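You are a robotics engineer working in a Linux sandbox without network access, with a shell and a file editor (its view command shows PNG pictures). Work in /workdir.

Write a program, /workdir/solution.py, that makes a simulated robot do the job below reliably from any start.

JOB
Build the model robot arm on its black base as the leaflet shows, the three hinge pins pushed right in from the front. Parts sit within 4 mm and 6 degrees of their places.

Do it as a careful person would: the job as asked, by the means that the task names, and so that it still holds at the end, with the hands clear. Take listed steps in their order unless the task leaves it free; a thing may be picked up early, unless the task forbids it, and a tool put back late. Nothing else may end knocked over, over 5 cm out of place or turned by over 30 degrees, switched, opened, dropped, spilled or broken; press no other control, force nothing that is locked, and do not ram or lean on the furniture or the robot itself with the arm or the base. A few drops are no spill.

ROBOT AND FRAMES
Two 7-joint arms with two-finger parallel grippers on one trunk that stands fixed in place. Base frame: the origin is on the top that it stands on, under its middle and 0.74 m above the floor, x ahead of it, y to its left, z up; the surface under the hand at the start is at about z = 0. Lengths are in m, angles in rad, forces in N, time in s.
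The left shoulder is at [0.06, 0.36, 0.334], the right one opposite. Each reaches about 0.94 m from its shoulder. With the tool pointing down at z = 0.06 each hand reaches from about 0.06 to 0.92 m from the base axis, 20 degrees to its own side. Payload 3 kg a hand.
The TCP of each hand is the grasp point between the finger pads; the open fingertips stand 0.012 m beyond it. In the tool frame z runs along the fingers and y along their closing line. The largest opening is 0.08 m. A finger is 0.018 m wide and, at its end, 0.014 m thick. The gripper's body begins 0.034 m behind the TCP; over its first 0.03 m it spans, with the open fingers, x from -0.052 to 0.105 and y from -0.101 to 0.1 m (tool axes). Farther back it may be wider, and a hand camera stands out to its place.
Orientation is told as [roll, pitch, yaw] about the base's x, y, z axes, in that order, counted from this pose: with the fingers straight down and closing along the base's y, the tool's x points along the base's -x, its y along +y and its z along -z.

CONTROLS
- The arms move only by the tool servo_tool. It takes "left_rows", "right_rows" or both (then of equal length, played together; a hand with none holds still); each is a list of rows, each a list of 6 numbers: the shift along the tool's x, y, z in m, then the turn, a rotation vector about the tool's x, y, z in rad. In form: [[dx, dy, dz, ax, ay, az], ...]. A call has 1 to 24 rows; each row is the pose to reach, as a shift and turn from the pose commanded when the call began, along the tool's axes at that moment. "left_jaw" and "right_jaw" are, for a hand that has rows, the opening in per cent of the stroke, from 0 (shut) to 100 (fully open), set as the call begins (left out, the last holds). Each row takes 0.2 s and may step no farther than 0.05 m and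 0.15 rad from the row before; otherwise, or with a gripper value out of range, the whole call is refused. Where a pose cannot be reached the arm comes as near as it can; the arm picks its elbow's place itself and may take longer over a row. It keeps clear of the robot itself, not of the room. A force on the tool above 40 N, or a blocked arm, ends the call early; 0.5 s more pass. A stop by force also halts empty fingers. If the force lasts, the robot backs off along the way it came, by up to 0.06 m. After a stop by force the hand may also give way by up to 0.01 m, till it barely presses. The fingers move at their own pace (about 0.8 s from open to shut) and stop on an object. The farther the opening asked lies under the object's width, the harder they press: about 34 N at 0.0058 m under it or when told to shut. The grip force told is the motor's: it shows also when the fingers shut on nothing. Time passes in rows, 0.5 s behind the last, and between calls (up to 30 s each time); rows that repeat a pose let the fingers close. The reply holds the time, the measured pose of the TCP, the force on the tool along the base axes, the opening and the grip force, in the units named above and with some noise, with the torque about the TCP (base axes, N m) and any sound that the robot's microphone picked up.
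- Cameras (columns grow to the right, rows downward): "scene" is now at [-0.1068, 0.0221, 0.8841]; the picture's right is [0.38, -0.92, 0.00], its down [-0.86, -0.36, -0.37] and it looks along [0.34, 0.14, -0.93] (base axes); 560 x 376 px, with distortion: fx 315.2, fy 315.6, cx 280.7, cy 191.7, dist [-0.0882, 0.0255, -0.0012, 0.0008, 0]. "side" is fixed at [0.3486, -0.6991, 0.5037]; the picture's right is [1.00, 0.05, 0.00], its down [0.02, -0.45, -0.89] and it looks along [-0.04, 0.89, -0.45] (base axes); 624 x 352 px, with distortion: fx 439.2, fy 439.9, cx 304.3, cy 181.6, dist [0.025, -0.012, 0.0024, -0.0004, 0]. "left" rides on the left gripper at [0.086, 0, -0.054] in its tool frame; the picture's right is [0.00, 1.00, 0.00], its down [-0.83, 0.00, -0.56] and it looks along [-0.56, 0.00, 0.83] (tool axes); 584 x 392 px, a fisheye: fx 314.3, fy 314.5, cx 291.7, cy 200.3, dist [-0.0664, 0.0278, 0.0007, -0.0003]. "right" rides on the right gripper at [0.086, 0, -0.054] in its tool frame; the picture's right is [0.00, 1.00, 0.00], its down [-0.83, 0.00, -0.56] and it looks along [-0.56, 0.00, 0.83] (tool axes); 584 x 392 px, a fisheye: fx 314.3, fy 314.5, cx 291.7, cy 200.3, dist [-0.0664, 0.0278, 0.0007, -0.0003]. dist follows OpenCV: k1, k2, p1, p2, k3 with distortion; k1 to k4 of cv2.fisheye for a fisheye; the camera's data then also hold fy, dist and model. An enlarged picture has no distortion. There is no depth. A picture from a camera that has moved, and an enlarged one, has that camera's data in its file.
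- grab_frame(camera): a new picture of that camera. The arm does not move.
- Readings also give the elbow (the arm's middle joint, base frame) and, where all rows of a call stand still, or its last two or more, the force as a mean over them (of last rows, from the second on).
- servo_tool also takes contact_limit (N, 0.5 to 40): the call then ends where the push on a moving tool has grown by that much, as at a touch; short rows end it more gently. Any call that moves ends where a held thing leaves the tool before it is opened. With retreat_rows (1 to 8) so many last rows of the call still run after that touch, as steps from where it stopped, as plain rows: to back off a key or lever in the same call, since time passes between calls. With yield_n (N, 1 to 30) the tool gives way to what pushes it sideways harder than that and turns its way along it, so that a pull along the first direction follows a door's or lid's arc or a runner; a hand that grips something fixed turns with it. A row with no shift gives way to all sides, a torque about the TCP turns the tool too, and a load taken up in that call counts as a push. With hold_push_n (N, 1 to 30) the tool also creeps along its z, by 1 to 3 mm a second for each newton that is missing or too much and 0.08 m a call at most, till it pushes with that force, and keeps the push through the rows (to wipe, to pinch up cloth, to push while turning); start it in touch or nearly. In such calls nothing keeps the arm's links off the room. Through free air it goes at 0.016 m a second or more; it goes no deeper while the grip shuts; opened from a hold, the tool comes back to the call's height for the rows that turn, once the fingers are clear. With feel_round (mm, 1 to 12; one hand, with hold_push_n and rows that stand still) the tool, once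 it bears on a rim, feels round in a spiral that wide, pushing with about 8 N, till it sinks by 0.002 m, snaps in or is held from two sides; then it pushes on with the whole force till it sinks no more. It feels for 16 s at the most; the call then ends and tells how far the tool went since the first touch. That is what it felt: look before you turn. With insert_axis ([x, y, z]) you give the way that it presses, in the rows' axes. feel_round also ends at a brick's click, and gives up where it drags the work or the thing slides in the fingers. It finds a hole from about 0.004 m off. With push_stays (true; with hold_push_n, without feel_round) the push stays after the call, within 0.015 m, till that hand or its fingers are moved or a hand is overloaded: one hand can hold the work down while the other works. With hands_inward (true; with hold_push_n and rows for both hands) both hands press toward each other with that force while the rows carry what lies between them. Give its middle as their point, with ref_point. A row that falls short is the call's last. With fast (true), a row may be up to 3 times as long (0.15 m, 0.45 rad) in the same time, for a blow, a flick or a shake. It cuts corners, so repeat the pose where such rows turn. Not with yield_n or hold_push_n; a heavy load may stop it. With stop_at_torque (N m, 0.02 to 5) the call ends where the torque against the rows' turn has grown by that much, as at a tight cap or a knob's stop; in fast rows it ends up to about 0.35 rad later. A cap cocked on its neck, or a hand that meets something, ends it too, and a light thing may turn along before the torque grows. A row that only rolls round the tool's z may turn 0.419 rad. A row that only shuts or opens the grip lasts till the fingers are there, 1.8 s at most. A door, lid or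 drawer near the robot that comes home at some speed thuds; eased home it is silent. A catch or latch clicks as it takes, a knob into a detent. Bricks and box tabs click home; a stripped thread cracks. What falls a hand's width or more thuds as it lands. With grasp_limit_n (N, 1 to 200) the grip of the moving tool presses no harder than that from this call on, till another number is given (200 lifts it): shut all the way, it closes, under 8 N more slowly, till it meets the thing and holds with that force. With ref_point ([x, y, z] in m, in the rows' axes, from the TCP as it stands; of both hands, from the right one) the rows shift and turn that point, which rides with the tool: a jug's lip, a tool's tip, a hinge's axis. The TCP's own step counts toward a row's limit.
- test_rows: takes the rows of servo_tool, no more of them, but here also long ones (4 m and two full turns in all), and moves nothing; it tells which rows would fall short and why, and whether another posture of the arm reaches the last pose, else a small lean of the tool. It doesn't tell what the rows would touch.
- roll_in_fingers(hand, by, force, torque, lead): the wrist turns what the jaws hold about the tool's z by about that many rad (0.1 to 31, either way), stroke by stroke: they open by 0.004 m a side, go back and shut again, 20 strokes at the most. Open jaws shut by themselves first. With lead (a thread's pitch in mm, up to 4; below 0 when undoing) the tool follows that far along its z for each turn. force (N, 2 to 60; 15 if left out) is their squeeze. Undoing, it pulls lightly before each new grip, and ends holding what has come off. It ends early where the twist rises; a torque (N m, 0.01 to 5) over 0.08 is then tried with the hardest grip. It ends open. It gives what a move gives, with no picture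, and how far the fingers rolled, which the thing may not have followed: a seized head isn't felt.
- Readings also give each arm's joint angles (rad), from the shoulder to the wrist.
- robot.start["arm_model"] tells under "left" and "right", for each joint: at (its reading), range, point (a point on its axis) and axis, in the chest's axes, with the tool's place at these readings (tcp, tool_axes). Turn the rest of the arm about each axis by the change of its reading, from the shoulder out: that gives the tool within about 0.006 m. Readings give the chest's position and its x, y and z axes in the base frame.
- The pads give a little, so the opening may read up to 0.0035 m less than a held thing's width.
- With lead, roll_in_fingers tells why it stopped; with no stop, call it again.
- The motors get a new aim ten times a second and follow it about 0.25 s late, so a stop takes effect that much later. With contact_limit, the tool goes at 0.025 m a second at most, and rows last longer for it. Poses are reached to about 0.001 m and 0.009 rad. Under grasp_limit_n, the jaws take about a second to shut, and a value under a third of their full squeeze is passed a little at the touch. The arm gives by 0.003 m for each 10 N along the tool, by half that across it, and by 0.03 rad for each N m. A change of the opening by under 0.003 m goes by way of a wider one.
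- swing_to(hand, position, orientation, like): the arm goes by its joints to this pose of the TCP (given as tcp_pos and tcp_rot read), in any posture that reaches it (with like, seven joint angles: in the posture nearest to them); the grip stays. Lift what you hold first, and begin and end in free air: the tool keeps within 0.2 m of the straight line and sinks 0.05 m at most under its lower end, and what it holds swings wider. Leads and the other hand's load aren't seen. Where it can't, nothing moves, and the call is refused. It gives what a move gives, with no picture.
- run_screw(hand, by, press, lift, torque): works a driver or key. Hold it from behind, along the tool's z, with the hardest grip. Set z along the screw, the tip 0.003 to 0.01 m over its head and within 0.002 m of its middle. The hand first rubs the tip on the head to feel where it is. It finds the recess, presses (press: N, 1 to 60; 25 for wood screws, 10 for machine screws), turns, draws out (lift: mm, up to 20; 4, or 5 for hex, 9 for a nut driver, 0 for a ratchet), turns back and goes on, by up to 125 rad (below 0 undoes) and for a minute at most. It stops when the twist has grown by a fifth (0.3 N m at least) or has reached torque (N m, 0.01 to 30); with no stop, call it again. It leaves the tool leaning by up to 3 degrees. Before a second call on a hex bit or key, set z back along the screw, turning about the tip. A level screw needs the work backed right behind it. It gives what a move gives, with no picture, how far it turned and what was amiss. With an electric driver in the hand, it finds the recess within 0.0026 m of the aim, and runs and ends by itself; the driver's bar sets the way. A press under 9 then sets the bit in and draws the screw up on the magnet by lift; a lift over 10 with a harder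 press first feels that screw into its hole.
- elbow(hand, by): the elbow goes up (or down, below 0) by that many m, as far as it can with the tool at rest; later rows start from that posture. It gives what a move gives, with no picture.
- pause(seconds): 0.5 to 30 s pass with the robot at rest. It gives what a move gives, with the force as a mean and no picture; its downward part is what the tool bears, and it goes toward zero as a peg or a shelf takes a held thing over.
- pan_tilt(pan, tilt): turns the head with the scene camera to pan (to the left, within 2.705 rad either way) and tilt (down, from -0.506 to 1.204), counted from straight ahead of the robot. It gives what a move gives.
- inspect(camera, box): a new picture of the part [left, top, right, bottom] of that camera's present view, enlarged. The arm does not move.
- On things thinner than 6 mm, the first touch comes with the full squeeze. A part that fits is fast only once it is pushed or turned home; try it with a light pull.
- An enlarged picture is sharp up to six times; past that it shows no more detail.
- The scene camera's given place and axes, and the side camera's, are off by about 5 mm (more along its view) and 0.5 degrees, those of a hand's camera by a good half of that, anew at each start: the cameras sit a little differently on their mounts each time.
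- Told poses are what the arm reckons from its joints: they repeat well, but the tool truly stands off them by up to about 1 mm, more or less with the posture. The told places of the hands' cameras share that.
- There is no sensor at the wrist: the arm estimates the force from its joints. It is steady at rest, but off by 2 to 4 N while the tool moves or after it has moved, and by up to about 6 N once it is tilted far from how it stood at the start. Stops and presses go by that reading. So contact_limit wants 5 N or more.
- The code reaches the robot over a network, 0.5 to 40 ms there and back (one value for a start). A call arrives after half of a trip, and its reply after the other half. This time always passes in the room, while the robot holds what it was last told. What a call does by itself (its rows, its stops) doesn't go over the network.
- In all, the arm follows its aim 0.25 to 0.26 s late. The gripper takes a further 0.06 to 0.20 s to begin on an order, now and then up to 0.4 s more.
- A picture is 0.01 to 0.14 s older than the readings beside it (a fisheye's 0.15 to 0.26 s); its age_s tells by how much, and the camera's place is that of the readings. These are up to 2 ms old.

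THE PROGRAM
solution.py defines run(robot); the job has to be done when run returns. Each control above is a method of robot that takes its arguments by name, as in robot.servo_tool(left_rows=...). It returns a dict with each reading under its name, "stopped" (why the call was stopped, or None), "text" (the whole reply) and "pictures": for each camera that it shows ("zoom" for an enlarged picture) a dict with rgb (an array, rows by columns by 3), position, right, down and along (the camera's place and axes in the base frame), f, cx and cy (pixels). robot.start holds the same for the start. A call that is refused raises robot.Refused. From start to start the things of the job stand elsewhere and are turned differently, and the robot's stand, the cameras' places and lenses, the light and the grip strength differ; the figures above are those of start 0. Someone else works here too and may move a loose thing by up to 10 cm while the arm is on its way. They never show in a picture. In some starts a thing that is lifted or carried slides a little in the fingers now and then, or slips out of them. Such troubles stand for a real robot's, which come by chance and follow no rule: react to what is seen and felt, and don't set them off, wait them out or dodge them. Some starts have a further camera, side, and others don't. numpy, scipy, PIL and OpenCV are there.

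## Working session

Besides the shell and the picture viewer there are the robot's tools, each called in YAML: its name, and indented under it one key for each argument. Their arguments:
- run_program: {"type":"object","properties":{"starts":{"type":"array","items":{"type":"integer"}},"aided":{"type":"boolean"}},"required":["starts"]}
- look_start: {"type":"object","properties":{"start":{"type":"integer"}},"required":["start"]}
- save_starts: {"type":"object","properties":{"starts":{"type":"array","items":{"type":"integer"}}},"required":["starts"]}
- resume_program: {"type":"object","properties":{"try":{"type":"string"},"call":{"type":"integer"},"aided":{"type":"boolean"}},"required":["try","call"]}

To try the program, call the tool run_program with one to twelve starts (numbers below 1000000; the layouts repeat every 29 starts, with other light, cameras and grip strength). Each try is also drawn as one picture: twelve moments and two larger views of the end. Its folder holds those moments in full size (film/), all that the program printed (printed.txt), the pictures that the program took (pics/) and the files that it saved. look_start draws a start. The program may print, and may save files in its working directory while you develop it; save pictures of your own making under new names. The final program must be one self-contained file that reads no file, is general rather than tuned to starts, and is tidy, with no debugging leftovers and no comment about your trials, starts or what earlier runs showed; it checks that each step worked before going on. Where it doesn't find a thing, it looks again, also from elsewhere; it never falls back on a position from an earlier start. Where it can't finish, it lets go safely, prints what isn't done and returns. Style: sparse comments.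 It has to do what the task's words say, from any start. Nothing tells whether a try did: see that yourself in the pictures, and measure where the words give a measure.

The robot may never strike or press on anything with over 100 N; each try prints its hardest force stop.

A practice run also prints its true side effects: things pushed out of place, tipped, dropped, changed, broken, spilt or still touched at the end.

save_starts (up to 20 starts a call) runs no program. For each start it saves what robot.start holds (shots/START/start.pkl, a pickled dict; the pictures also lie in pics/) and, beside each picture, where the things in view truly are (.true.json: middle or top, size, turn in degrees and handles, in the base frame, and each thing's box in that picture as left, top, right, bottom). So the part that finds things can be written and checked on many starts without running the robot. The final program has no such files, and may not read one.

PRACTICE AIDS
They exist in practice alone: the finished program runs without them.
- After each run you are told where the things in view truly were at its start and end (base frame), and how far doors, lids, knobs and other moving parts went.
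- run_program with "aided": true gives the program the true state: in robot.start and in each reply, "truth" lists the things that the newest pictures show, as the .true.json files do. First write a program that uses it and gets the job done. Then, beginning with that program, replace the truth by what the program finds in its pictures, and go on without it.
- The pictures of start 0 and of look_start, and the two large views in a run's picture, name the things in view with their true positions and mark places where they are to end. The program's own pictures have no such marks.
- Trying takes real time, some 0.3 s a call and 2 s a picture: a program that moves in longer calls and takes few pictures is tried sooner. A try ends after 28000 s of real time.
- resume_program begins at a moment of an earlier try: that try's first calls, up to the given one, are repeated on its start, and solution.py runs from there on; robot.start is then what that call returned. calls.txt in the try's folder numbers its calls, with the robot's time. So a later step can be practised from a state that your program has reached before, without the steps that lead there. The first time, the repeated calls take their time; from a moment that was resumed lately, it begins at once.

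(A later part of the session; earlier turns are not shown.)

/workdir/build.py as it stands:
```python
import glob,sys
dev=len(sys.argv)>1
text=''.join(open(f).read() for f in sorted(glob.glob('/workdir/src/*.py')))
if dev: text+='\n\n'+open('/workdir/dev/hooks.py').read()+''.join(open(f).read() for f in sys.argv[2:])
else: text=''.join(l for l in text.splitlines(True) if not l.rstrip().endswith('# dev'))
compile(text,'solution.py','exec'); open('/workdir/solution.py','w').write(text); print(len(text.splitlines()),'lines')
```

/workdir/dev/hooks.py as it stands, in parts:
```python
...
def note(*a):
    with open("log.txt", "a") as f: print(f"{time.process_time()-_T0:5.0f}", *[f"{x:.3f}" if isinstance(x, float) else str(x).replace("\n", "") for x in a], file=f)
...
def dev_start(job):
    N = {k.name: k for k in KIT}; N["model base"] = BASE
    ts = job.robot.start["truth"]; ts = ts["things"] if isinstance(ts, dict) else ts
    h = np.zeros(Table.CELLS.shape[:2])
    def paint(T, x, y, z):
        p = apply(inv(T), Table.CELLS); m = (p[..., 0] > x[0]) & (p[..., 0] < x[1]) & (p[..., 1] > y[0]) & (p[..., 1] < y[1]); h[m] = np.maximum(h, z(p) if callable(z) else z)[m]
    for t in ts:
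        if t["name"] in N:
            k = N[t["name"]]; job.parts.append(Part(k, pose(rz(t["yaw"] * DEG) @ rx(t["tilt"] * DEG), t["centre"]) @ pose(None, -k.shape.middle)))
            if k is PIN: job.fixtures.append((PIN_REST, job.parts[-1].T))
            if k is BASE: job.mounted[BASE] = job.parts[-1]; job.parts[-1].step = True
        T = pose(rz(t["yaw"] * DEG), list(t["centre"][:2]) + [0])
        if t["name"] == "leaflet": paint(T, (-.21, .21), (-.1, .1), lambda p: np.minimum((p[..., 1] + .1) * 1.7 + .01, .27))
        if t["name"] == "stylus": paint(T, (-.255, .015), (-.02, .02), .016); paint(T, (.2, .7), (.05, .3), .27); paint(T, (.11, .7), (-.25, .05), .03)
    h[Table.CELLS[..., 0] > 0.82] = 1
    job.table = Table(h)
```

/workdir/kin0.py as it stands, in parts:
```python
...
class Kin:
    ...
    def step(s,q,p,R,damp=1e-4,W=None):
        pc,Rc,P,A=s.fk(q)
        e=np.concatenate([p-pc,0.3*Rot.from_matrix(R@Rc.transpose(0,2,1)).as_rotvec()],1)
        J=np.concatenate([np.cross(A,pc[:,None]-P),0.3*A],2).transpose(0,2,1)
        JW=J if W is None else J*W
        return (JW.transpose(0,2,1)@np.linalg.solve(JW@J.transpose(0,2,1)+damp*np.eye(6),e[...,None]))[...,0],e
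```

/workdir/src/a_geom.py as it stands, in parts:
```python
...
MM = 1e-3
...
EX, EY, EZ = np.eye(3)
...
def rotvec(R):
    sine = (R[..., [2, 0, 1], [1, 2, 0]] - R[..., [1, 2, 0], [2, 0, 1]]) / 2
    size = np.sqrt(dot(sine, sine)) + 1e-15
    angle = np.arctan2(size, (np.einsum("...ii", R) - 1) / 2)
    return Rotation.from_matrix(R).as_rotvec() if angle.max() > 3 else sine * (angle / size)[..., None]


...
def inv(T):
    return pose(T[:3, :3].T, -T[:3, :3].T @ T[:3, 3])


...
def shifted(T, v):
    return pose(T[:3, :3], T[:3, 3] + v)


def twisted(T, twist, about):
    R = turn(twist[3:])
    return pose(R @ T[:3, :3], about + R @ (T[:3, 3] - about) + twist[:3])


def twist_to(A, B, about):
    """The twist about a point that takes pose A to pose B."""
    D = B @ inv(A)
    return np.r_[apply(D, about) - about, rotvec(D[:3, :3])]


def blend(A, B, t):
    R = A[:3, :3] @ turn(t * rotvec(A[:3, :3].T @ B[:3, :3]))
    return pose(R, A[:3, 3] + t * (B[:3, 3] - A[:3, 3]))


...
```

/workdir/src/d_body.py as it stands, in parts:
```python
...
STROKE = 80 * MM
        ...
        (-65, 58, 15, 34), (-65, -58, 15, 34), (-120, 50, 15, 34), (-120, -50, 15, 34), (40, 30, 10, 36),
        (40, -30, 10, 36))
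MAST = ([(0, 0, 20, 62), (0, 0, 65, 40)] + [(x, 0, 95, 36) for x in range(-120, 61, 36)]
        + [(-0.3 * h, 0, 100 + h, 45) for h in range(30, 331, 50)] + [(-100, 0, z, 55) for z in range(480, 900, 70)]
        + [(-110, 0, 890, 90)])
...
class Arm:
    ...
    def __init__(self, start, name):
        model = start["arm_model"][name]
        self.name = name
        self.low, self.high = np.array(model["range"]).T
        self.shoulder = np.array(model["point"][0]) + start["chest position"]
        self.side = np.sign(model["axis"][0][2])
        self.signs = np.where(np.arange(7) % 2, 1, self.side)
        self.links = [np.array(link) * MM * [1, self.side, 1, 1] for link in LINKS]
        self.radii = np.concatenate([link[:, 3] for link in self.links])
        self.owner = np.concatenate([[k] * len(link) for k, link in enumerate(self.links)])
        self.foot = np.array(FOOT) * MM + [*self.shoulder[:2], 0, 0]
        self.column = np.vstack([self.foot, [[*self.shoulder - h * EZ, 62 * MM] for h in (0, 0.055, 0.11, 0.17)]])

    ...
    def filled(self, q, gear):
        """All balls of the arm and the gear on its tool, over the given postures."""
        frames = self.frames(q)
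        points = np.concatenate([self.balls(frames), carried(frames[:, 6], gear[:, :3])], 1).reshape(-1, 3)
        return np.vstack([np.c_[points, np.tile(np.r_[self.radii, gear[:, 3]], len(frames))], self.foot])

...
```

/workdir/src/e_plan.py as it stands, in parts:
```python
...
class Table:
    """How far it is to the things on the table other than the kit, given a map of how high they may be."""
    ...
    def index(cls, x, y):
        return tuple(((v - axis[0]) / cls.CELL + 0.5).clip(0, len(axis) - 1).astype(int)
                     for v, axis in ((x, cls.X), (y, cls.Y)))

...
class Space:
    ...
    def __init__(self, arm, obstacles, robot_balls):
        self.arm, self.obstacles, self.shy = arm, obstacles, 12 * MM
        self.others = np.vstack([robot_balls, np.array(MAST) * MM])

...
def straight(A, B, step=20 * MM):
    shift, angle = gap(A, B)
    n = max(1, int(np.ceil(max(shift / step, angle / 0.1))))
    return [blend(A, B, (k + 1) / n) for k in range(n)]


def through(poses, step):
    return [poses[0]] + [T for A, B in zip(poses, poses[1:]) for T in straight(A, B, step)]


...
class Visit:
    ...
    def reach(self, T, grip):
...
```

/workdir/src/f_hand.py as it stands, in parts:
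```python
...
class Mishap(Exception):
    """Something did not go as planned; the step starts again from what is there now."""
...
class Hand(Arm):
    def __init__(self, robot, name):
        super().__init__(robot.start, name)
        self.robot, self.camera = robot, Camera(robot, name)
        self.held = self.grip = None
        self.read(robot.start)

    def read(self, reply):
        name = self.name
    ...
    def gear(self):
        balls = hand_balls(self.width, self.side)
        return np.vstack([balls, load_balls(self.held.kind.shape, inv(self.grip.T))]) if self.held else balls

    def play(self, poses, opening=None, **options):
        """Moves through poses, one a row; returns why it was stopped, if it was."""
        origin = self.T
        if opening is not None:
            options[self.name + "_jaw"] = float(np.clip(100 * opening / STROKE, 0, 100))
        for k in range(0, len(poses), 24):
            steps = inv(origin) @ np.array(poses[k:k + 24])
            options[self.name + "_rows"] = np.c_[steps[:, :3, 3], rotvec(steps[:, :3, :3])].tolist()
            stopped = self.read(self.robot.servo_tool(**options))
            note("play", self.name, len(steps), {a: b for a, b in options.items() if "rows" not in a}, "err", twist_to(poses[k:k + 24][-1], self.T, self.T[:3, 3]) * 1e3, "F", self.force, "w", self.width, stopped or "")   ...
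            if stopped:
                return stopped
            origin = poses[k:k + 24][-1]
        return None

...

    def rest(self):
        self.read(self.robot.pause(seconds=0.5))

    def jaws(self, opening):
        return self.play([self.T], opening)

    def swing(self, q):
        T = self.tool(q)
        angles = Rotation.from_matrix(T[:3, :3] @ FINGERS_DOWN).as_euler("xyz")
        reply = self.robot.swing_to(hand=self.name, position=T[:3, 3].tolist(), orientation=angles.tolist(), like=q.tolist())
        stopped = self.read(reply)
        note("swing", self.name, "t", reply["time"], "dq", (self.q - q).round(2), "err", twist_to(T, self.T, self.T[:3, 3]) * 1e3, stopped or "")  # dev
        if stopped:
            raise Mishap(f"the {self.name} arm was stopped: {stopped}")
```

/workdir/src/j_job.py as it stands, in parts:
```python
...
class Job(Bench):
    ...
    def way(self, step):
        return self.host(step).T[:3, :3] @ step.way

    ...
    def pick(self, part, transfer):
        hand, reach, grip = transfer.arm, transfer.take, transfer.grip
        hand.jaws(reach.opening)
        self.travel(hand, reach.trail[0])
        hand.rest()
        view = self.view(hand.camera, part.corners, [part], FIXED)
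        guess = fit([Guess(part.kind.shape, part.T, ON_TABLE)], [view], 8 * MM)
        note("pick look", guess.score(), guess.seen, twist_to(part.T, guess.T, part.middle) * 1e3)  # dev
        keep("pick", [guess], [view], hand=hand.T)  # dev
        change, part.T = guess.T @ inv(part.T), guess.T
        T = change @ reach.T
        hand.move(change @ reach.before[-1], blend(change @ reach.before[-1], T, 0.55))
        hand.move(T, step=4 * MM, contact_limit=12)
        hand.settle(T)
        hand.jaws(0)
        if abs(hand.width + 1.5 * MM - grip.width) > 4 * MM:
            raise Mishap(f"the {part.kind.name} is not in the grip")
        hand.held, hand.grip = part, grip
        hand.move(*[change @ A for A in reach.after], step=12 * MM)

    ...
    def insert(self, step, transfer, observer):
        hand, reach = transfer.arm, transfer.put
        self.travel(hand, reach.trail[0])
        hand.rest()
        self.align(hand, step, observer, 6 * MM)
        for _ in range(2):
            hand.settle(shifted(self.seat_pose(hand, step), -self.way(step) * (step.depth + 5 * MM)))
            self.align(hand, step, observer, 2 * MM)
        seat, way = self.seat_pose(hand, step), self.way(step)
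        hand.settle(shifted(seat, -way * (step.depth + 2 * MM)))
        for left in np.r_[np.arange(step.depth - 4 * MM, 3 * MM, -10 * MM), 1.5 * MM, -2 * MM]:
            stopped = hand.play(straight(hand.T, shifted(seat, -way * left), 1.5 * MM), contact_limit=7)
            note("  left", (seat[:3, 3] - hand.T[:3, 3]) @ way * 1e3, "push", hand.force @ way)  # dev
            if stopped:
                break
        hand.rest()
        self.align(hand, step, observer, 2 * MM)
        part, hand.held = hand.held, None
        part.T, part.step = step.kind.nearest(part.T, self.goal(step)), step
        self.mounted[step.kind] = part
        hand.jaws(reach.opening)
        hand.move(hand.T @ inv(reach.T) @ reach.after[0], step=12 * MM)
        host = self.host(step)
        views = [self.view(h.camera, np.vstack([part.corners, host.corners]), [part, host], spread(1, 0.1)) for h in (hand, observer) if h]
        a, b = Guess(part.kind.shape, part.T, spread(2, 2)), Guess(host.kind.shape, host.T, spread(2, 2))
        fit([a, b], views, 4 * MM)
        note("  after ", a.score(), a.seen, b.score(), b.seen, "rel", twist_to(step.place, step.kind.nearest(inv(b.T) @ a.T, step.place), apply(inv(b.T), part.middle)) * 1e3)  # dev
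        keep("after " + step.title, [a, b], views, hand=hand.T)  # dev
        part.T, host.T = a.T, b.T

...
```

```bash
cd /workdir; export OMP_NUM_THREADS=1 OPENBLAS_NUM_THREADS=1; python - <<'E'
import re
def sub(f,a,b,n=1):
    t=open(f).read(); assert t.count(a)>=1,(f,a); open(f,'w').write(t.replace(a,b) if n==0 else t.replace(a,b,n))
sub('src/d_body.py','''        (40, -30, 10, 36))''','''        (40, -30, 10, 36), (12, 0, 111, 88))''')
sub('src/e_plan.py','''        self.others = np.vstack([robot_balls, np.array(MAST) * MM])''','''        self.others = np.vstack([robot_balls, (np.array(MAST) - [0, 0, 0, 8]) * MM])''')
sub('src/d_body.py','''[[*self.shoulder - h * EZ, 62 * MM] for h''','''[[*self.shoulder - h * EZ, 70 * MM] for h''')
sub('src/d_body.py','''np.tile(np.r_[self.radii, gear[:, 3]], len(frames))]''','''np.tile(np.r_[self.radii, gear[:, 3]] + 10 * MM, len(frames))]''')
t=open('src/f_hand.py').read()
a=t.index('    def play(self'); b=t.index('    def rest(self')
t=t[:a]+'''    def rows(self, poses):
        steps = inv(self.aim) @ np.array(poses)
        return {self.name + "_rows": np.c_[steps[:, :3, 3], rotvec(steps[:, :3, :3])].tolist()}

    def reaches(self, poses):
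        return "fall short" not in self.robot.test_rows(**self.rows(poses))["text"]

    def play(self, poses, opening=None, **options):
        """Moves through poses, one a row; returns why it was stopped, if it was."""
        if opening is not None:
            options[self.name + "_jaw"] = float(np.clip(100 * opening / STROKE, 0, 100))
        for k in range(0, len(poses), 24):
            reply = self.robot.servo_tool(**self.rows(poses[k:k + 24]), **options)
            stopped = self.read(reply) or ("out of reach" if "out of reach" in reply["text"] else None)
            note("play", self.name, len(poses[k:k + 24]), options, "err", twist_to(poses[k:k + 24][-1], self.T, self.T[:3, 3]) * 1e3, "F", self.force, "w", self.width, stopped or "", odd(reply))  # dev
            self.aim = self.T if stopped else poses[k:k + 24][-1]
            if stopped:
                return stopped
        return None

    def move(self, *poses, step=20 * MM, **options):
        stopped = self.play(through([self.aim, *poses], step)[1:], **options)
        if stopped:
            raise Mishap(f"the {self.name} hand did not get through: {stopped}")

    def settle(self, T, away):
        """Comes to T by a last step long enough for the motors to take it in full."""
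        self.move(twisted(T, np.r_[2.4 * MM * away, 0.024 * away], T[:3, 3]), T, step=12 * MM)

'''+t[b:]
t=t.replace('''        self.read(robot.start)
''','''        self.read(robot.start)
        self.aim = self.T
''')
t=t.replace("return self.play([self.T], opening)","return self.play([self.aim], opening)")
t=t.replace('''        stopped = self.read(reply)
        note("swing"''','''        stopped = self.read(reply)
        self.aim = self.T if stopped else T
        note("swing"''')
open('src/f_hand.py','w').write(t)
sub('src/j_job.py','''        hand.move(change @ reach.before[-1], blend(change @ reach.before[-1], T, 0.55))
        hand.move(T, step=4 * MM, contact_limit=12)
        hand.settle(T)
''','''        hand.move(change @ reach.before[-1])
        hand.settle(blend(change @ reach.before[-1], T, 0.4), -T[:3, 2])
        hand.move(T, step=4 * MM, contact_limit=12)
''')
sub('src/j_job.py','''-self.way(step) * (step.depth + 5 * MM)))
            self.align''','''-self.way(step) * (step.depth + 5 * MM)), -self.way(step))
            self.align''')
sub('src/j_job.py','''hand.settle(shifted(seat, -way * (step.depth + 2 * MM)))''','''hand.settle(shifted(seat, -way * (step.depth + 2 * MM)), -way)''')
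sub('src/j_job.py','''straight(hand.T, shifted(seat, -way * left), 1.5 * MM)''','''straight(hand.aim, shifted(seat, -way * left), 2 * MM)''')
sub('src/j_job.py','''hand.move(hand.T @ inv(reach.T)''','''hand.move(hand.aim @ inv(reach.T)''')
sub('dev/hooks.py','''    h[Table.CELLS[..., 0] > 0.82] = 1
''','')
sub('dev/hooks.py','''1.7 + .01, .27))
''','''1.7 + .01, .27)); paint(T, (-2, 2), (.1, 2), 1)
''')
open('dev/hooks.py','a').write('''def odd(reply):
    usual = ("time", "left_", "right_", "chest", "head", "left joints", "right joints", "stopped")
    return [l for l in reply["text"].splitlines() if not l.startswith(usual)] or ""
''')
E
python build.py dev
```

```text
1559 lines
```

run_program:
  starts: [11]
  aided: true

```text
start 11: the program crashed; ended at 321 s after 265 calls; force stops 0; side effects: arm motor is still touched; picture: runs/014_start11/film.png
truly, at the start (base frame, m): model base middle [0.334, 0.09, 0.032], turned -81.0 degrees; dial ring middle [0.181, 0.269, 0.005], turned 176.0 degrees; turret middle [0.132, 0.086, 0.035], turned -70.0 degrees; lower arm middle [0.375, 0.222, 0.01], turned -87.0 degrees; elbow housing middle [0.325, 0.386, 0.045], turned -49.0 degrees; forearm middle [0.24, -0.185, 0.016], turned -96.0 degrees; wrist housing middle [0.172, -0.15, 0.018], turned -89.0 degrees; hinge pin middle [0.322, -0.024, 0.014], turned -88.0 degrees; hinge pin middle [0.323, -0.074, 0.014], turned -88.0 degrees; hinge pin middle [0.325, -0.123, 0.014], turned -88.0 degrees; axis motor middle [0.18, -0.326, 0.02], turned 120.0 degrees; axis motor middle [0.467, -0.137, 0.02], turned 65.0 degrees; axis motor middle [0.431, 0.06, 0.02], turned 24.0 degrees; tool flange middle [0.521, -0.192, 0.018], turned -55.0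 degrees; stylus middle [0.399, -0.272, 0.046], turned -91.0 degrees; leaflet middle [0.647, 0.14, 0.133], turned -87.0 degrees
truly, at the end (base frame, m): model base middle [0.334, 0.09, 0.032], turned -81.0 degrees; dial ring middle [0.335, 0.084, 0.041], turned -171.0 degrees; turret middle [0.335, 0.084, 0.081], turned -81.0 degrees; lower arm middle [0.335, 0.083, 0.127], turned 99.0 degrees; elbow housing middle [0.332, 0.106, 0.185], turned -81.0 degrees; forearm middle [0.24, -0.185, 0.016], turned -96.0 degrees; wrist housing middle [0.172, -0.15, 0.018], turned -89.0 degrees; hinge pin middle [0.275, 0.029, 0.007], turned 165.0 degrees; hinge pin middle [0.325, 0.082, 0.096], turned -81.0 degrees; hinge pin middle [0.325, -0.123, 0.014], turned -88.0 degrees; axis motor middle [0.18, -0.326, 0.02], turned 120.0 degrees; axis motor middle [0.246, -0.12, 0.265], turned -24.0 degrees; axis motor middle [0.431, 0.06, 0.02], turned 24.0 degrees; tool flange middle [0.521, -0.192, 0.018], turned -55.0 degrees; stylus middle [0.399, -0.272, 0.046], turned -91.0 degrees; leaflet middle [0.647, 0.14, 0.133], turned -87.0 degrees
Traceback (most recent call last):
  File "solution.py", line 1526, in run
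    job.mount(step)
    ~~~~~~~~~^^^^^^
  File "solution.py", line 1518, in mount
    self.insert(step, transfer, None if q is None else other)
    ~~~~~~~~~~~^^^^^^^^^^^^^^^^^^^^^^^^^^^^^^^^^^^^^^^^^^^^^^
  File "solution.py", line 1470, in insert
    self.travel(hand, reach.trail[0])
    ~~~~~~~~~~~^^^^^^^^^^^^^^^^^^^^^^
  File "solution.py", line 1292, in travel
    raise Mishap(f"no way for the {hand.name} arm")
<run_path>.Mishap: no way for the left arm
```

```bash
cd /workdir; grep -v "kept\|swing\|calib " runs/014_start11/log.txt | sed 's/  */ /g; s/contact_limit/cl/' | cut -c1-170 | head -150
```

```text
 1 calibrated [ 1.12 -0.01 0.13 1.12 -0.94 -8.39] [[-0.86 1.82 1.33 6.26 -6.24 3.87] [ 0.49 0.5 6.83 1.44 1.31 4.59]] sd [0.15 0.15 0.38 0.65 0.68 2.89 0.43 0.4 0.4 1.46 
 2 STEP dial ring right 2.372 [-0.34 0.02 -0.94] [-0.34 -0.05 -0.94]
 3 vantage 2.034
 3 play right 1 {'right_jaw': 96.25000000000001} err [ 0.2 -0.02 -0.17 -1.42 -1.44 2.64] F [-0.5 0.44 0.34] w 0.077 
 3 pick look 0.997 381 [ 0.84 0.22 0.29 -0.19 -0.06 1.61]
 3 play right 1 {} err [ 0.58 -0.41 0.54 2.06 -0.14 -2.07] F [-1.7 0.8 2. ] w 0.077 
 3 play right 4 {} err [ 0.22 0.3 -0.07 -1.69 0.12 4.29] F [ 0.1 0.2 -0.4] w 0.077 
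 3 play right 12 {'cl': 12} err [-0.43 0.16 0.02 -1.69 0.12 4.29] F [0.1 2. 2. ] w 0.077 
 3 play right 1 {'right_jaw': 0.0} err [-0.33 0.16 -0.08 -1.69 0.12 4.29] F [0.57 2.49 2.56] w 0.058 
 3 play right 8 {} err [ 0.38 0.05 -0.08 -1.69 0.12 4.29] F [-0.5 0.1 -1.3] w 0.058 
 3 single 0.930 356 0.964 349 rel [ 0.23 0.35 74.33 -1.03 5.61 11.73]
 3 single 0.972 150 0.957 354 rel [-1.82 1.82 74.52 -2.31 -3. -2.23]
 3 both 0.946 503 0.959 703 rel [-0.01 0.39 74.48 -0.88 0.09 10.79]
 3 held moved [-0.25 0.01 0.56 -0.21 -5.29 10.84] host moved [ 0.1 -0.02 -0.04 0.62 -5. -0.73]
 3 play right 5 {} err [ 0.12 0.11 -0.22 -2.24 2.59 2.48] F [-0.8 2.6 -0.8] w 0.058 
 3 single 0.900 349 0.983 303 rel [-0.31 -0.07 32.58 0.24 -0.3 1.74]
 3 single 0.955 130 0.930 354 rel [ 0.3 0.05 32.29 13.4 7.17 2.1 ]
 3 both 0.905 463 0.949 657 rel [ 0.23 -0.01 32.43 8.43 6.67 -5.09]
 3 held moved [ 0.43 -0.11 0.06 8.26 -5.69 -7.73] host moved [ 0.11 -0.1 0.41 -1.83 4.25 -0.18]
 3 play right 2 {} err [-0.05 0.09 0.64 2.44 4. -1.71] F [-0.7 0.3 1.2] w 0.058 
 4 single 0.901 346 0.983 304 rel [ -0.48 0.28 33.56 -13.14 -1.36 1.81]
 4 single 0.951 124 0.944 354 rel [ 0.2 0.08 33.09 3.59 4.79 -1.78]
 4 both 0.917 462 0.961 658 rel [-0.08 0.19 33.37 -4.96 2.14 -2.66]
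 4 held moved [-0. 0.06 -0.44 -0.28 0.22 0.73] host moved [-0.1 0.07 -0.17 0.76 -1.01 1.68]
 4 play right 2 {} err [-0.11 0.03 -0.73 1.46 -1.84 -0.3 ] F [ 0.3 -0.1 1.4] w 0.058 
 4 play right 3 {'cl': 7} err [ 0.47 0.32 0.17 1.74 -3.82 -0.3 ] F [-1.1 1.3 0.2] w 0.058 
 4 left 24.166 push -0.202
 4 play right 6 {'cl': 7} err [-0.06 0.01 0.27 1.46 -1.84 -0.3 ] F [-0.6 -0.4 0.2] w 0.058 
 4 left 14.268 push -0.202
 4 play right 6 {'cl': 7} err [ 0.11 -0.09 0.07 1.74 -3.82 -0.3 ] F [-1.9 1. 0.4] w 0.058 
 4 left 4.068 push -0.404
 4 play right 2 {'cl': 7} err [-0.29 -0.09 -0.03 1.46 -1.84 -0.3 ] F [-1.7 1. 0.7] w 0.058 
 4 left 1.469 push -0.704
 4 play right 2 {'cl': 7} err [ 0.09 -0.1 2.07 1.74 -3.82 -0.3 ] F [-0.5 0. 2. ] w 0.058 stopped in row 2 (right hand): the force on the tool changed by as much as was as
 4 left 0.068 push -2.001
 4 single 0.848 174 0.993 256 rel [-0.32 -0.11 0.25 10.26 -2.01 2.88]
 4 single 0.927 139 0.922 306 rel [ 0.7 -0.27 0.22 6.68 4.76 0.35]
 4 both 0.885 316 0.952 553 rel [0.02 0.07 0.32 9.66 3.65 8.83]
 4 held moved [-0.1 0.21 0.44 2.45 -6.27 9.3 ] host moved [-0.27 0. 0.19 -0.81 -1.07 0.16]
 4 play right 1 {'right_jaw': 96.25000000000001} err [ 0. 0. -0.1 0. 0. 0. ] F [-0.69 -0.04 1.46] w 0.077 
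 4 play right 7 {} err [ 0.22 0.01 -0.15 0. 0. 0. ] F [-1.3 1.1 1. ] w 0.077 
 4 after 0.966 493 0.967 637 rel [-0.16 0.27 0.22 -1.41 -2.94 11.48]
 4 STEP turret right 0.481 [-0. -0. -1.] [ 0. -0. -1.]
 5 vantage 1.288
 5 play right 1 {'right_jaw': 80.0} err [-0.18 0.01 -0.05 0. 0. 0. ] F [ 0.19 -0.18 1.29] w 0.064 
 5 pick look 0.973 372 [ 1.42 0.67 0.25 1.64 -5.26 6.44]
 5 play right 1 {} err [-0.32 -0.41 -0.04 -3.67 -0.82 -3.93] F [0.6 0.4 1.4] w 0.064 
 5 play right 4 {} err [-0.07 -0.36 -0.45 0.78 -1.31 1.09] F [-0.2 0.1 1.1] w 0.064 
 5 play right 12 {'cl': 12} err [-0.21 -0.24 -0.15 0.08 0.57 0.09] F [-0.2 0.4 0.8] w 0.064 
 5 play right 1 {'right_jaw': 0.0} err [-0.21 -0.34 -0.15 0.78 -1.31 0.09] F [-0.66 -0.43 1.26] w 0.046 
 5 play right 8 {} err [ 0.21 -0.21 0.25 0.78 -1.31 -1.91] F [-0.1 0.7 -1.4] w 0.046 
 5 single 0.861 293 0.941 277 rel [ 0.39 -1.3 64.59 1.19 -1.39 5.65]
 5 single 0.931 204 0.934 344 rel [ 0.23 -0.63 64.88 -6.47 -6.91 14.85]
 5 both 0.893 495 0.937 623 rel [ 0.52 -0.84 64.68 -2.55 -1.4 7.18]
 5 held moved [-0.42 -0.13 0.75 0.68 -0.76 1.82] host moved [ 0.68 0.51 0.19 0.72 -1.42 -0.47]
 5 play right 5 {} err [ 0.06 -0.01 -0.22 1.77 -1.19 1.18] F [-0.4 -1.2 0.1] w 0.046 
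 5 single 0.879 311 0.983 240 rel [-0.75 -0.28 22.58 10.84 -5.74 -0.54]
 5 single 0.971 157 0.948 329 rel [-0.85 0.48 22.93 5.56 4.73 10.36]
 5 both 0.914 467 0.966 572 rel [-0.19 0.15 22.74 6.82 0.35 2.94]
 5 held moved [ 0.33 0.02 -0.13 0.41 -3.89 -1.46] host moved [ 0.08 -0.13 -0.09 0.84 1.61 -3.22]
 5 play right 2 {} err [ 0.21 -0.19 0.04 0.01 2.21 -0.06] F [-1.9 1.3 -0.6] w 0.046 
 5 single 0.870 310 0.968 241 rel [-0.16 -0. 23.17 2.4 -3.44 -5.39]
 5 single 0.955 158 0.943 330 rel [-0.08 0.82 23.17 -5.21 4.98 0.02]
 5 both 0.900 467 0.957 573 rel [ 0.46 0.5 23.06 -2.53 2.11 -4.15]
 5 held moved [-0.19 0.07 -0.29 1.29 -0.85 -2.56] host moved [-0.44 0.19 -0.32 -0.43 -1.46 1.52]
 5 play right 2 {} err [ 0.56 -0.38 0.16 1.88 1.84 2.86] F [-0.9 0. -1.8] w 0.046 
 5 play right 3 {'cl': 7} err [ 0.13 -0.08 -0.14 2.03 0.85 0.86] F [-0.2 0.1 -0.7] w 0.046 
 5 left 13.864 push 0.699
 5 play right 6 {'cl': 7} err [ 0.09 -0.28 -0.04 1.72 2.82 2.86] F [-1.9 0.4 -2. ] w 0.046 
 5 left 3.964 push 1.992
 5 play right 2 {'cl': 7} err [ 0.28 -0.18 0.06 1.72 2.82 2.86] F [-0.8 0.2 -1.8] w 0.046 
 5 left 1.563 push 1.796
 5 play right 2 {'cl': 7} err [0.36 0.11 3.16 2.03 0.85 2.86] F [-0.7 -1.2 0.8] w 0.046 stopped in row 2 (right hand): the force on the tool changed by as much as was ask
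 5 left 1.163 push -0.803
 5 single 0.918 310 0.988 241 rel [-0.43 -0.11 0.53 2.86 -2.34 0.43]
 5 single 0.932 208 0.950 293 rel [ 0.46 0.06 0.56 3.8 22.23 15.82]
 5 both 0.915 526 0.967 536 rel [ 0.15 -0.04 0.53 3.56 4.92 3.15]
 5 held moved [ 0.11 -0.01 -0.04 1.8 -1.29 0.92] host moved [ 0.32 0.13 0.58 -1.57 2.35 0.62]
 5 play right 1 {'right_jaw': 80.0} err [-0. -0. -0.1 0. 0. 0. ] F [-0.71 -0.88 0.11] w 0.064 
 5 play right 7 {} err [-0.95 -0.52 0.1 1.98 0.3 -2. ] F [-1.2 1.1 -0.3] w 0.064 
 5 after 0.964 634 0.954 542 rel [-0.23 0.02 0.28 3.25 -3.45 4.9 ]
 5 STEP lower arm left 1.257 [-0.5 -0.03 -0.87] [-0.85 -0.14 -0.5 ]
 5 vantage 0.544
 5 play left 1 {'left_jaw': 67.5} err [-0.01 0.15 0.37 0.82 -4.26 -1.9 ] F [ 1.36 -1.91 -0.15] w 0.054 
 5 pick look 0.987 185 [ 0.41 0.17 0.66 0.55 -0.52 -5.01]
 5 play left 1 {} err [ 0.06 0.52 0.21 -3.07 -1.2 3.14] F [-0.7 -1.9 1. ] w 0.054 
 5 play left 4 {} err [-0.27 -0.09 -0.1 3.65 3.14 2.14] F [ 1.3 -3. 2.4] w 0.054 
 5 play left 12 {'cl': 12} err [-0.01 -0.45 -0.02 3.65 3.14 2.14] F [ 2.7 -1. 2.3] w 0.054 
 5 play left 1 {'left_jaw': 0.0} err [-0.01 -0.05 -0.12 -3.16 0.8 1.15] F [ 1.38 -1.03 1.71] w 0.036 
 5 play left 8 {} err [-0.57 0.3 -0.52 -3.16 0.8 2.15] F [ 1. -1.9 0.8] w 0.036 
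 6 single 0.976 161 0.000 0 rel [-0.21 -0.73 89.88 3.08 2.92 7.78]
 6 single 0.950 142 0.936 283 rel [ 5.36 -1.18 91.99 0.62 -9.73 9.61]
 6 both 0.956 303 0.935 281 rel [ 5.84 -1.24 91.92 1.33 1.49 16.09]
 6 held moved [-0.25 -0.41 -0.44 -0.17 -1.3 5.25] host moved [-0.81 6.03 -2.04 0.73 4.38 -7.26]
 6 play left 5 {} err [-0.65 -0.33 0.26 1.22 1.9 -0.91] F [ 3.2 -3.6 0.1] w 0.036 
 6 single 0.960 163 0.510 68 rel [ -2.01 4.42 50.01 -10.65 -0.22 -7.4 ]
 6 single 0.973 143 0.944 247 rel [-3.12 0.42 50.11 -4.6 -2.5 -5.76]
 6 both 0.936 307 0.865 316 rel [ -2.59 1.63 48.53 -7.98 0.75 -34. ]
 6 held moved [ 0.35 0.26 -0.3 -0.12 1.52 -19.4 ] host moved [-0.7 -2.71 0.43 1.47 -4.52 13.71]
 6 play left 2 {} err [-0.16 0.13 0.08 0.59 -1. -0.15] F [ 2.1 -3. 1.5] w 0.036 
 6 single 0.963 162 0.608 60 rel [ 0.45 -3.06 47.96 7.83 1.93 22.27]
 6 single 0.936 144 0.952 247 rel [ 0.35 -1.61 50.58 4.36 -0.47 4.28]
 6 both 0.946 306 0.876 309 rel [ 0.2 -1.23 49.16 4.52 0.57 3.36]
 6 held moved [-0.4 -0.12 0.12 -1.38 -2.01 -1.99] host moved [ 0.34 0.16 0.05 -2.05 1.36 -5.52]
 6 play left 2 {} err [ 0. -0.34 -0.21 1.22 1.71 -1.35] F [ 2.9 -3.9 1.2] w 0.036 
 6 play left 4 {'cl': 7} err [-0.03 -0.13 0.19 0.57 -0.43 0.38] F [ 3.4 -3.5 0.2] w 0.036 
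 6 left 40.187 push -0.173
 6 play left 5 {'cl': 7} err [ 0.12 -0.29 8.69 -0.42 -0.6 0.11] F [ 2.1 -3.6 0.1] w 0.036 stopped in row 3 (left hand): the force on the tool changed by as much as was as
 6 left 38.685 push -0.079
 6 single 0.976 141 0.612 109 rel [ -1.05 1.33 36.53 -58.27 -10.03 37.41]
 6 single 0.964 143 0.946 247 rel [-0.38 0.06 39.77 -0.79 -7.02 -2.55]
 6 both 0.969 283 0.841 364 rel [ -1.56 1.3 38.44 -7.16 -0.25 -20.6 ]
 6 held moved [-0.09 0.13 0.11 0.78 3.41 -4.05] host moved [-0.21 -1.78 0.34 1.63 -4.17 16.69]
 6 play left 1 {'left_jaw': 67.5} err [-0. 0.1 -0. -0.33 1.97 -0. ] F [ 2.18 -3.2 0.19] w 0.054 
 6 play left 7 {} err [-0.36 0.32 -0.41 -0.33 1.97 -0. ] F [ 2.5 -2.8 1.4] w 0.054 
 6 after 0.464 311 0.944 411 rel [ -5.8 -0.58 35.77 -1.06 -79.44 33.08]
 7 STEP shoulder pin left 1.787 [ 0.26 0.01 -0.97] [ 0.19 0.52 -0.83]
 7 vantage 5.181
 7 play left 1 {'left_jaw': 45.00000000000001} err [-0.06 0.82 -0.01 -0.33 1.97 -0. ] F [ 3.79 -2.55 1.61] w 0.036 
 7 pick look 0.976 182 [ 1.53 -0.06 0.38 -0.01 0.24 -10.73]
 7 play left 1 {} err [-0.44 -0.24 0.39 0.02 -0.44 -1.58] F [ 0.2 -2.7 -1.4] w 0.036 
 7 play left 4 {} err [-0.4 0.37 0.07 1.9 1.61 0.93] F [ 0.3 -2.6 0.5] w 0.036 
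 7 play left 12 {'cl': 12} err [ 0.07 0.19 -0.56 1.9 1.61 2.93] F [-1.2 -1.3 1.2] w 0.036 
 7 play left 1 {'left_jaw': 0.0} err [ 0.07 0.19 -0.36 1.9 1.61 2.93] F [-0.84 -1.44 1.8 ] w 0.017 
 7 play left 8 {} err [-0.45 0.29 -0.46 1.9 1.61 2.93] F [ 0. -1.2 -0.2] w 0.017 
 7 single 0.975 149 1.000 83 rel [ -0.43 -89.28 -1.13 -27.02 -0. -1.42]
 7 single 0.909 163 0.965 300 rel [ -0.43 -90.15 -1.69 2.36 -0. -4.73]
 7 both 0.934 317 0.973 385 rel [ -0.45 -89.55 0.14 -9.9 -0. -9.71]
 7 held moved [ -0.14 -0.12 0.05 0.21 13.51 -10.34] host moved [ 0.16 -0.17 0.39 6.99 1.57 -0.9 ]
 7 play left 5 {} err [ 0.13 -0.45 -0.31 -2.26 -0.1 -2.83] F [0.8 0.1 1.3] w 0.017 
 7 single 0.965 150 0.981 140 rel [ 1.12 -47.83 -0.69 -29.78 0. 13. ]
 7 single 0.905 101 0.973 301 rel [ -1.79 -50.76 -3.79 35.71 -0. -27.72]
 7 both 0.941 253 0.982 440 rel [ 1.52 -47.46 -0.94 11.21 -0. -1.32]
 7 held moved [ 0.25 -0.13 0.24 3.02 -9.62 -5.56] host moved [-0.3 0.35 0.31 -6.57 0.58 -7.01]
 7 play left 2 {} err [ 0.41 -0.05 -0.1 -2.61 2.83 -1.29] F [ 0.8 -2.1 0.6] w 0.017 
 7 single 0.969 150 0.997 122 rel [ -0.25 -48.78 0.63 -42.49 0. 8.07]
 8 single 0.914 98 0.971 301 rel [ -3.19 -51.45 -2.78 22.07 -0. -30.01]
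 8 both 0.959 254 0.979 411 rel [ -0.18 -48.42 0.09 -2.12 -0. -8.16]
 8 held moved [-0.13 -0.22 0.56 2.44 -2.05 -4.23] host moved [ 0.68 0.02 0.44 -2.2 -1.66 2.64]
 8 play left 2 {} err [ 0.49 0.29 -0.15 -2.25 2.09 -3.6 ] F [-0.6 -0.9 -0.1] w 0.017 
 8 play left 4 {'cl': 7} err [ 0.35 -0.13 -0.45 -2.25 2.09 -3.6 ] F [-0.1 -1.5 0.1] w 0.017 
 8 left 38.672 push -0.304
 8 play left 5 {'cl': 7} err [ 0.04 -0.1 -0.25 -2.25 2.09 -3.6 ] F [ 0.9 -0.9 0.8] w 0.017 
 8 left 28.970 push 0.769
 8 play left 6 {'cl': 7} err [ 0.54 -0.47 0.05 -2.25 2.09 -3.6 ] F [-0.4 -2.4 -0.5] w 0.017 
 8 left 18.531 push -0.725
 8 play left 6 {'cl': 7} err [-0.27 -0.13 -0.46 -2.25 2.09 -3.6 ] F [ 0.9 -1.1 0.1] w 0.017 
 8 left 9.284 push 0.741
 8 play left 4 {'cl': 7} err [ 0.3 0.04 -0.26 -2.25 2.09 -3.6 ] F [ 1.3 -1.7 -0.2] w 0.017 
 8 left 1.195 push 1.055
```

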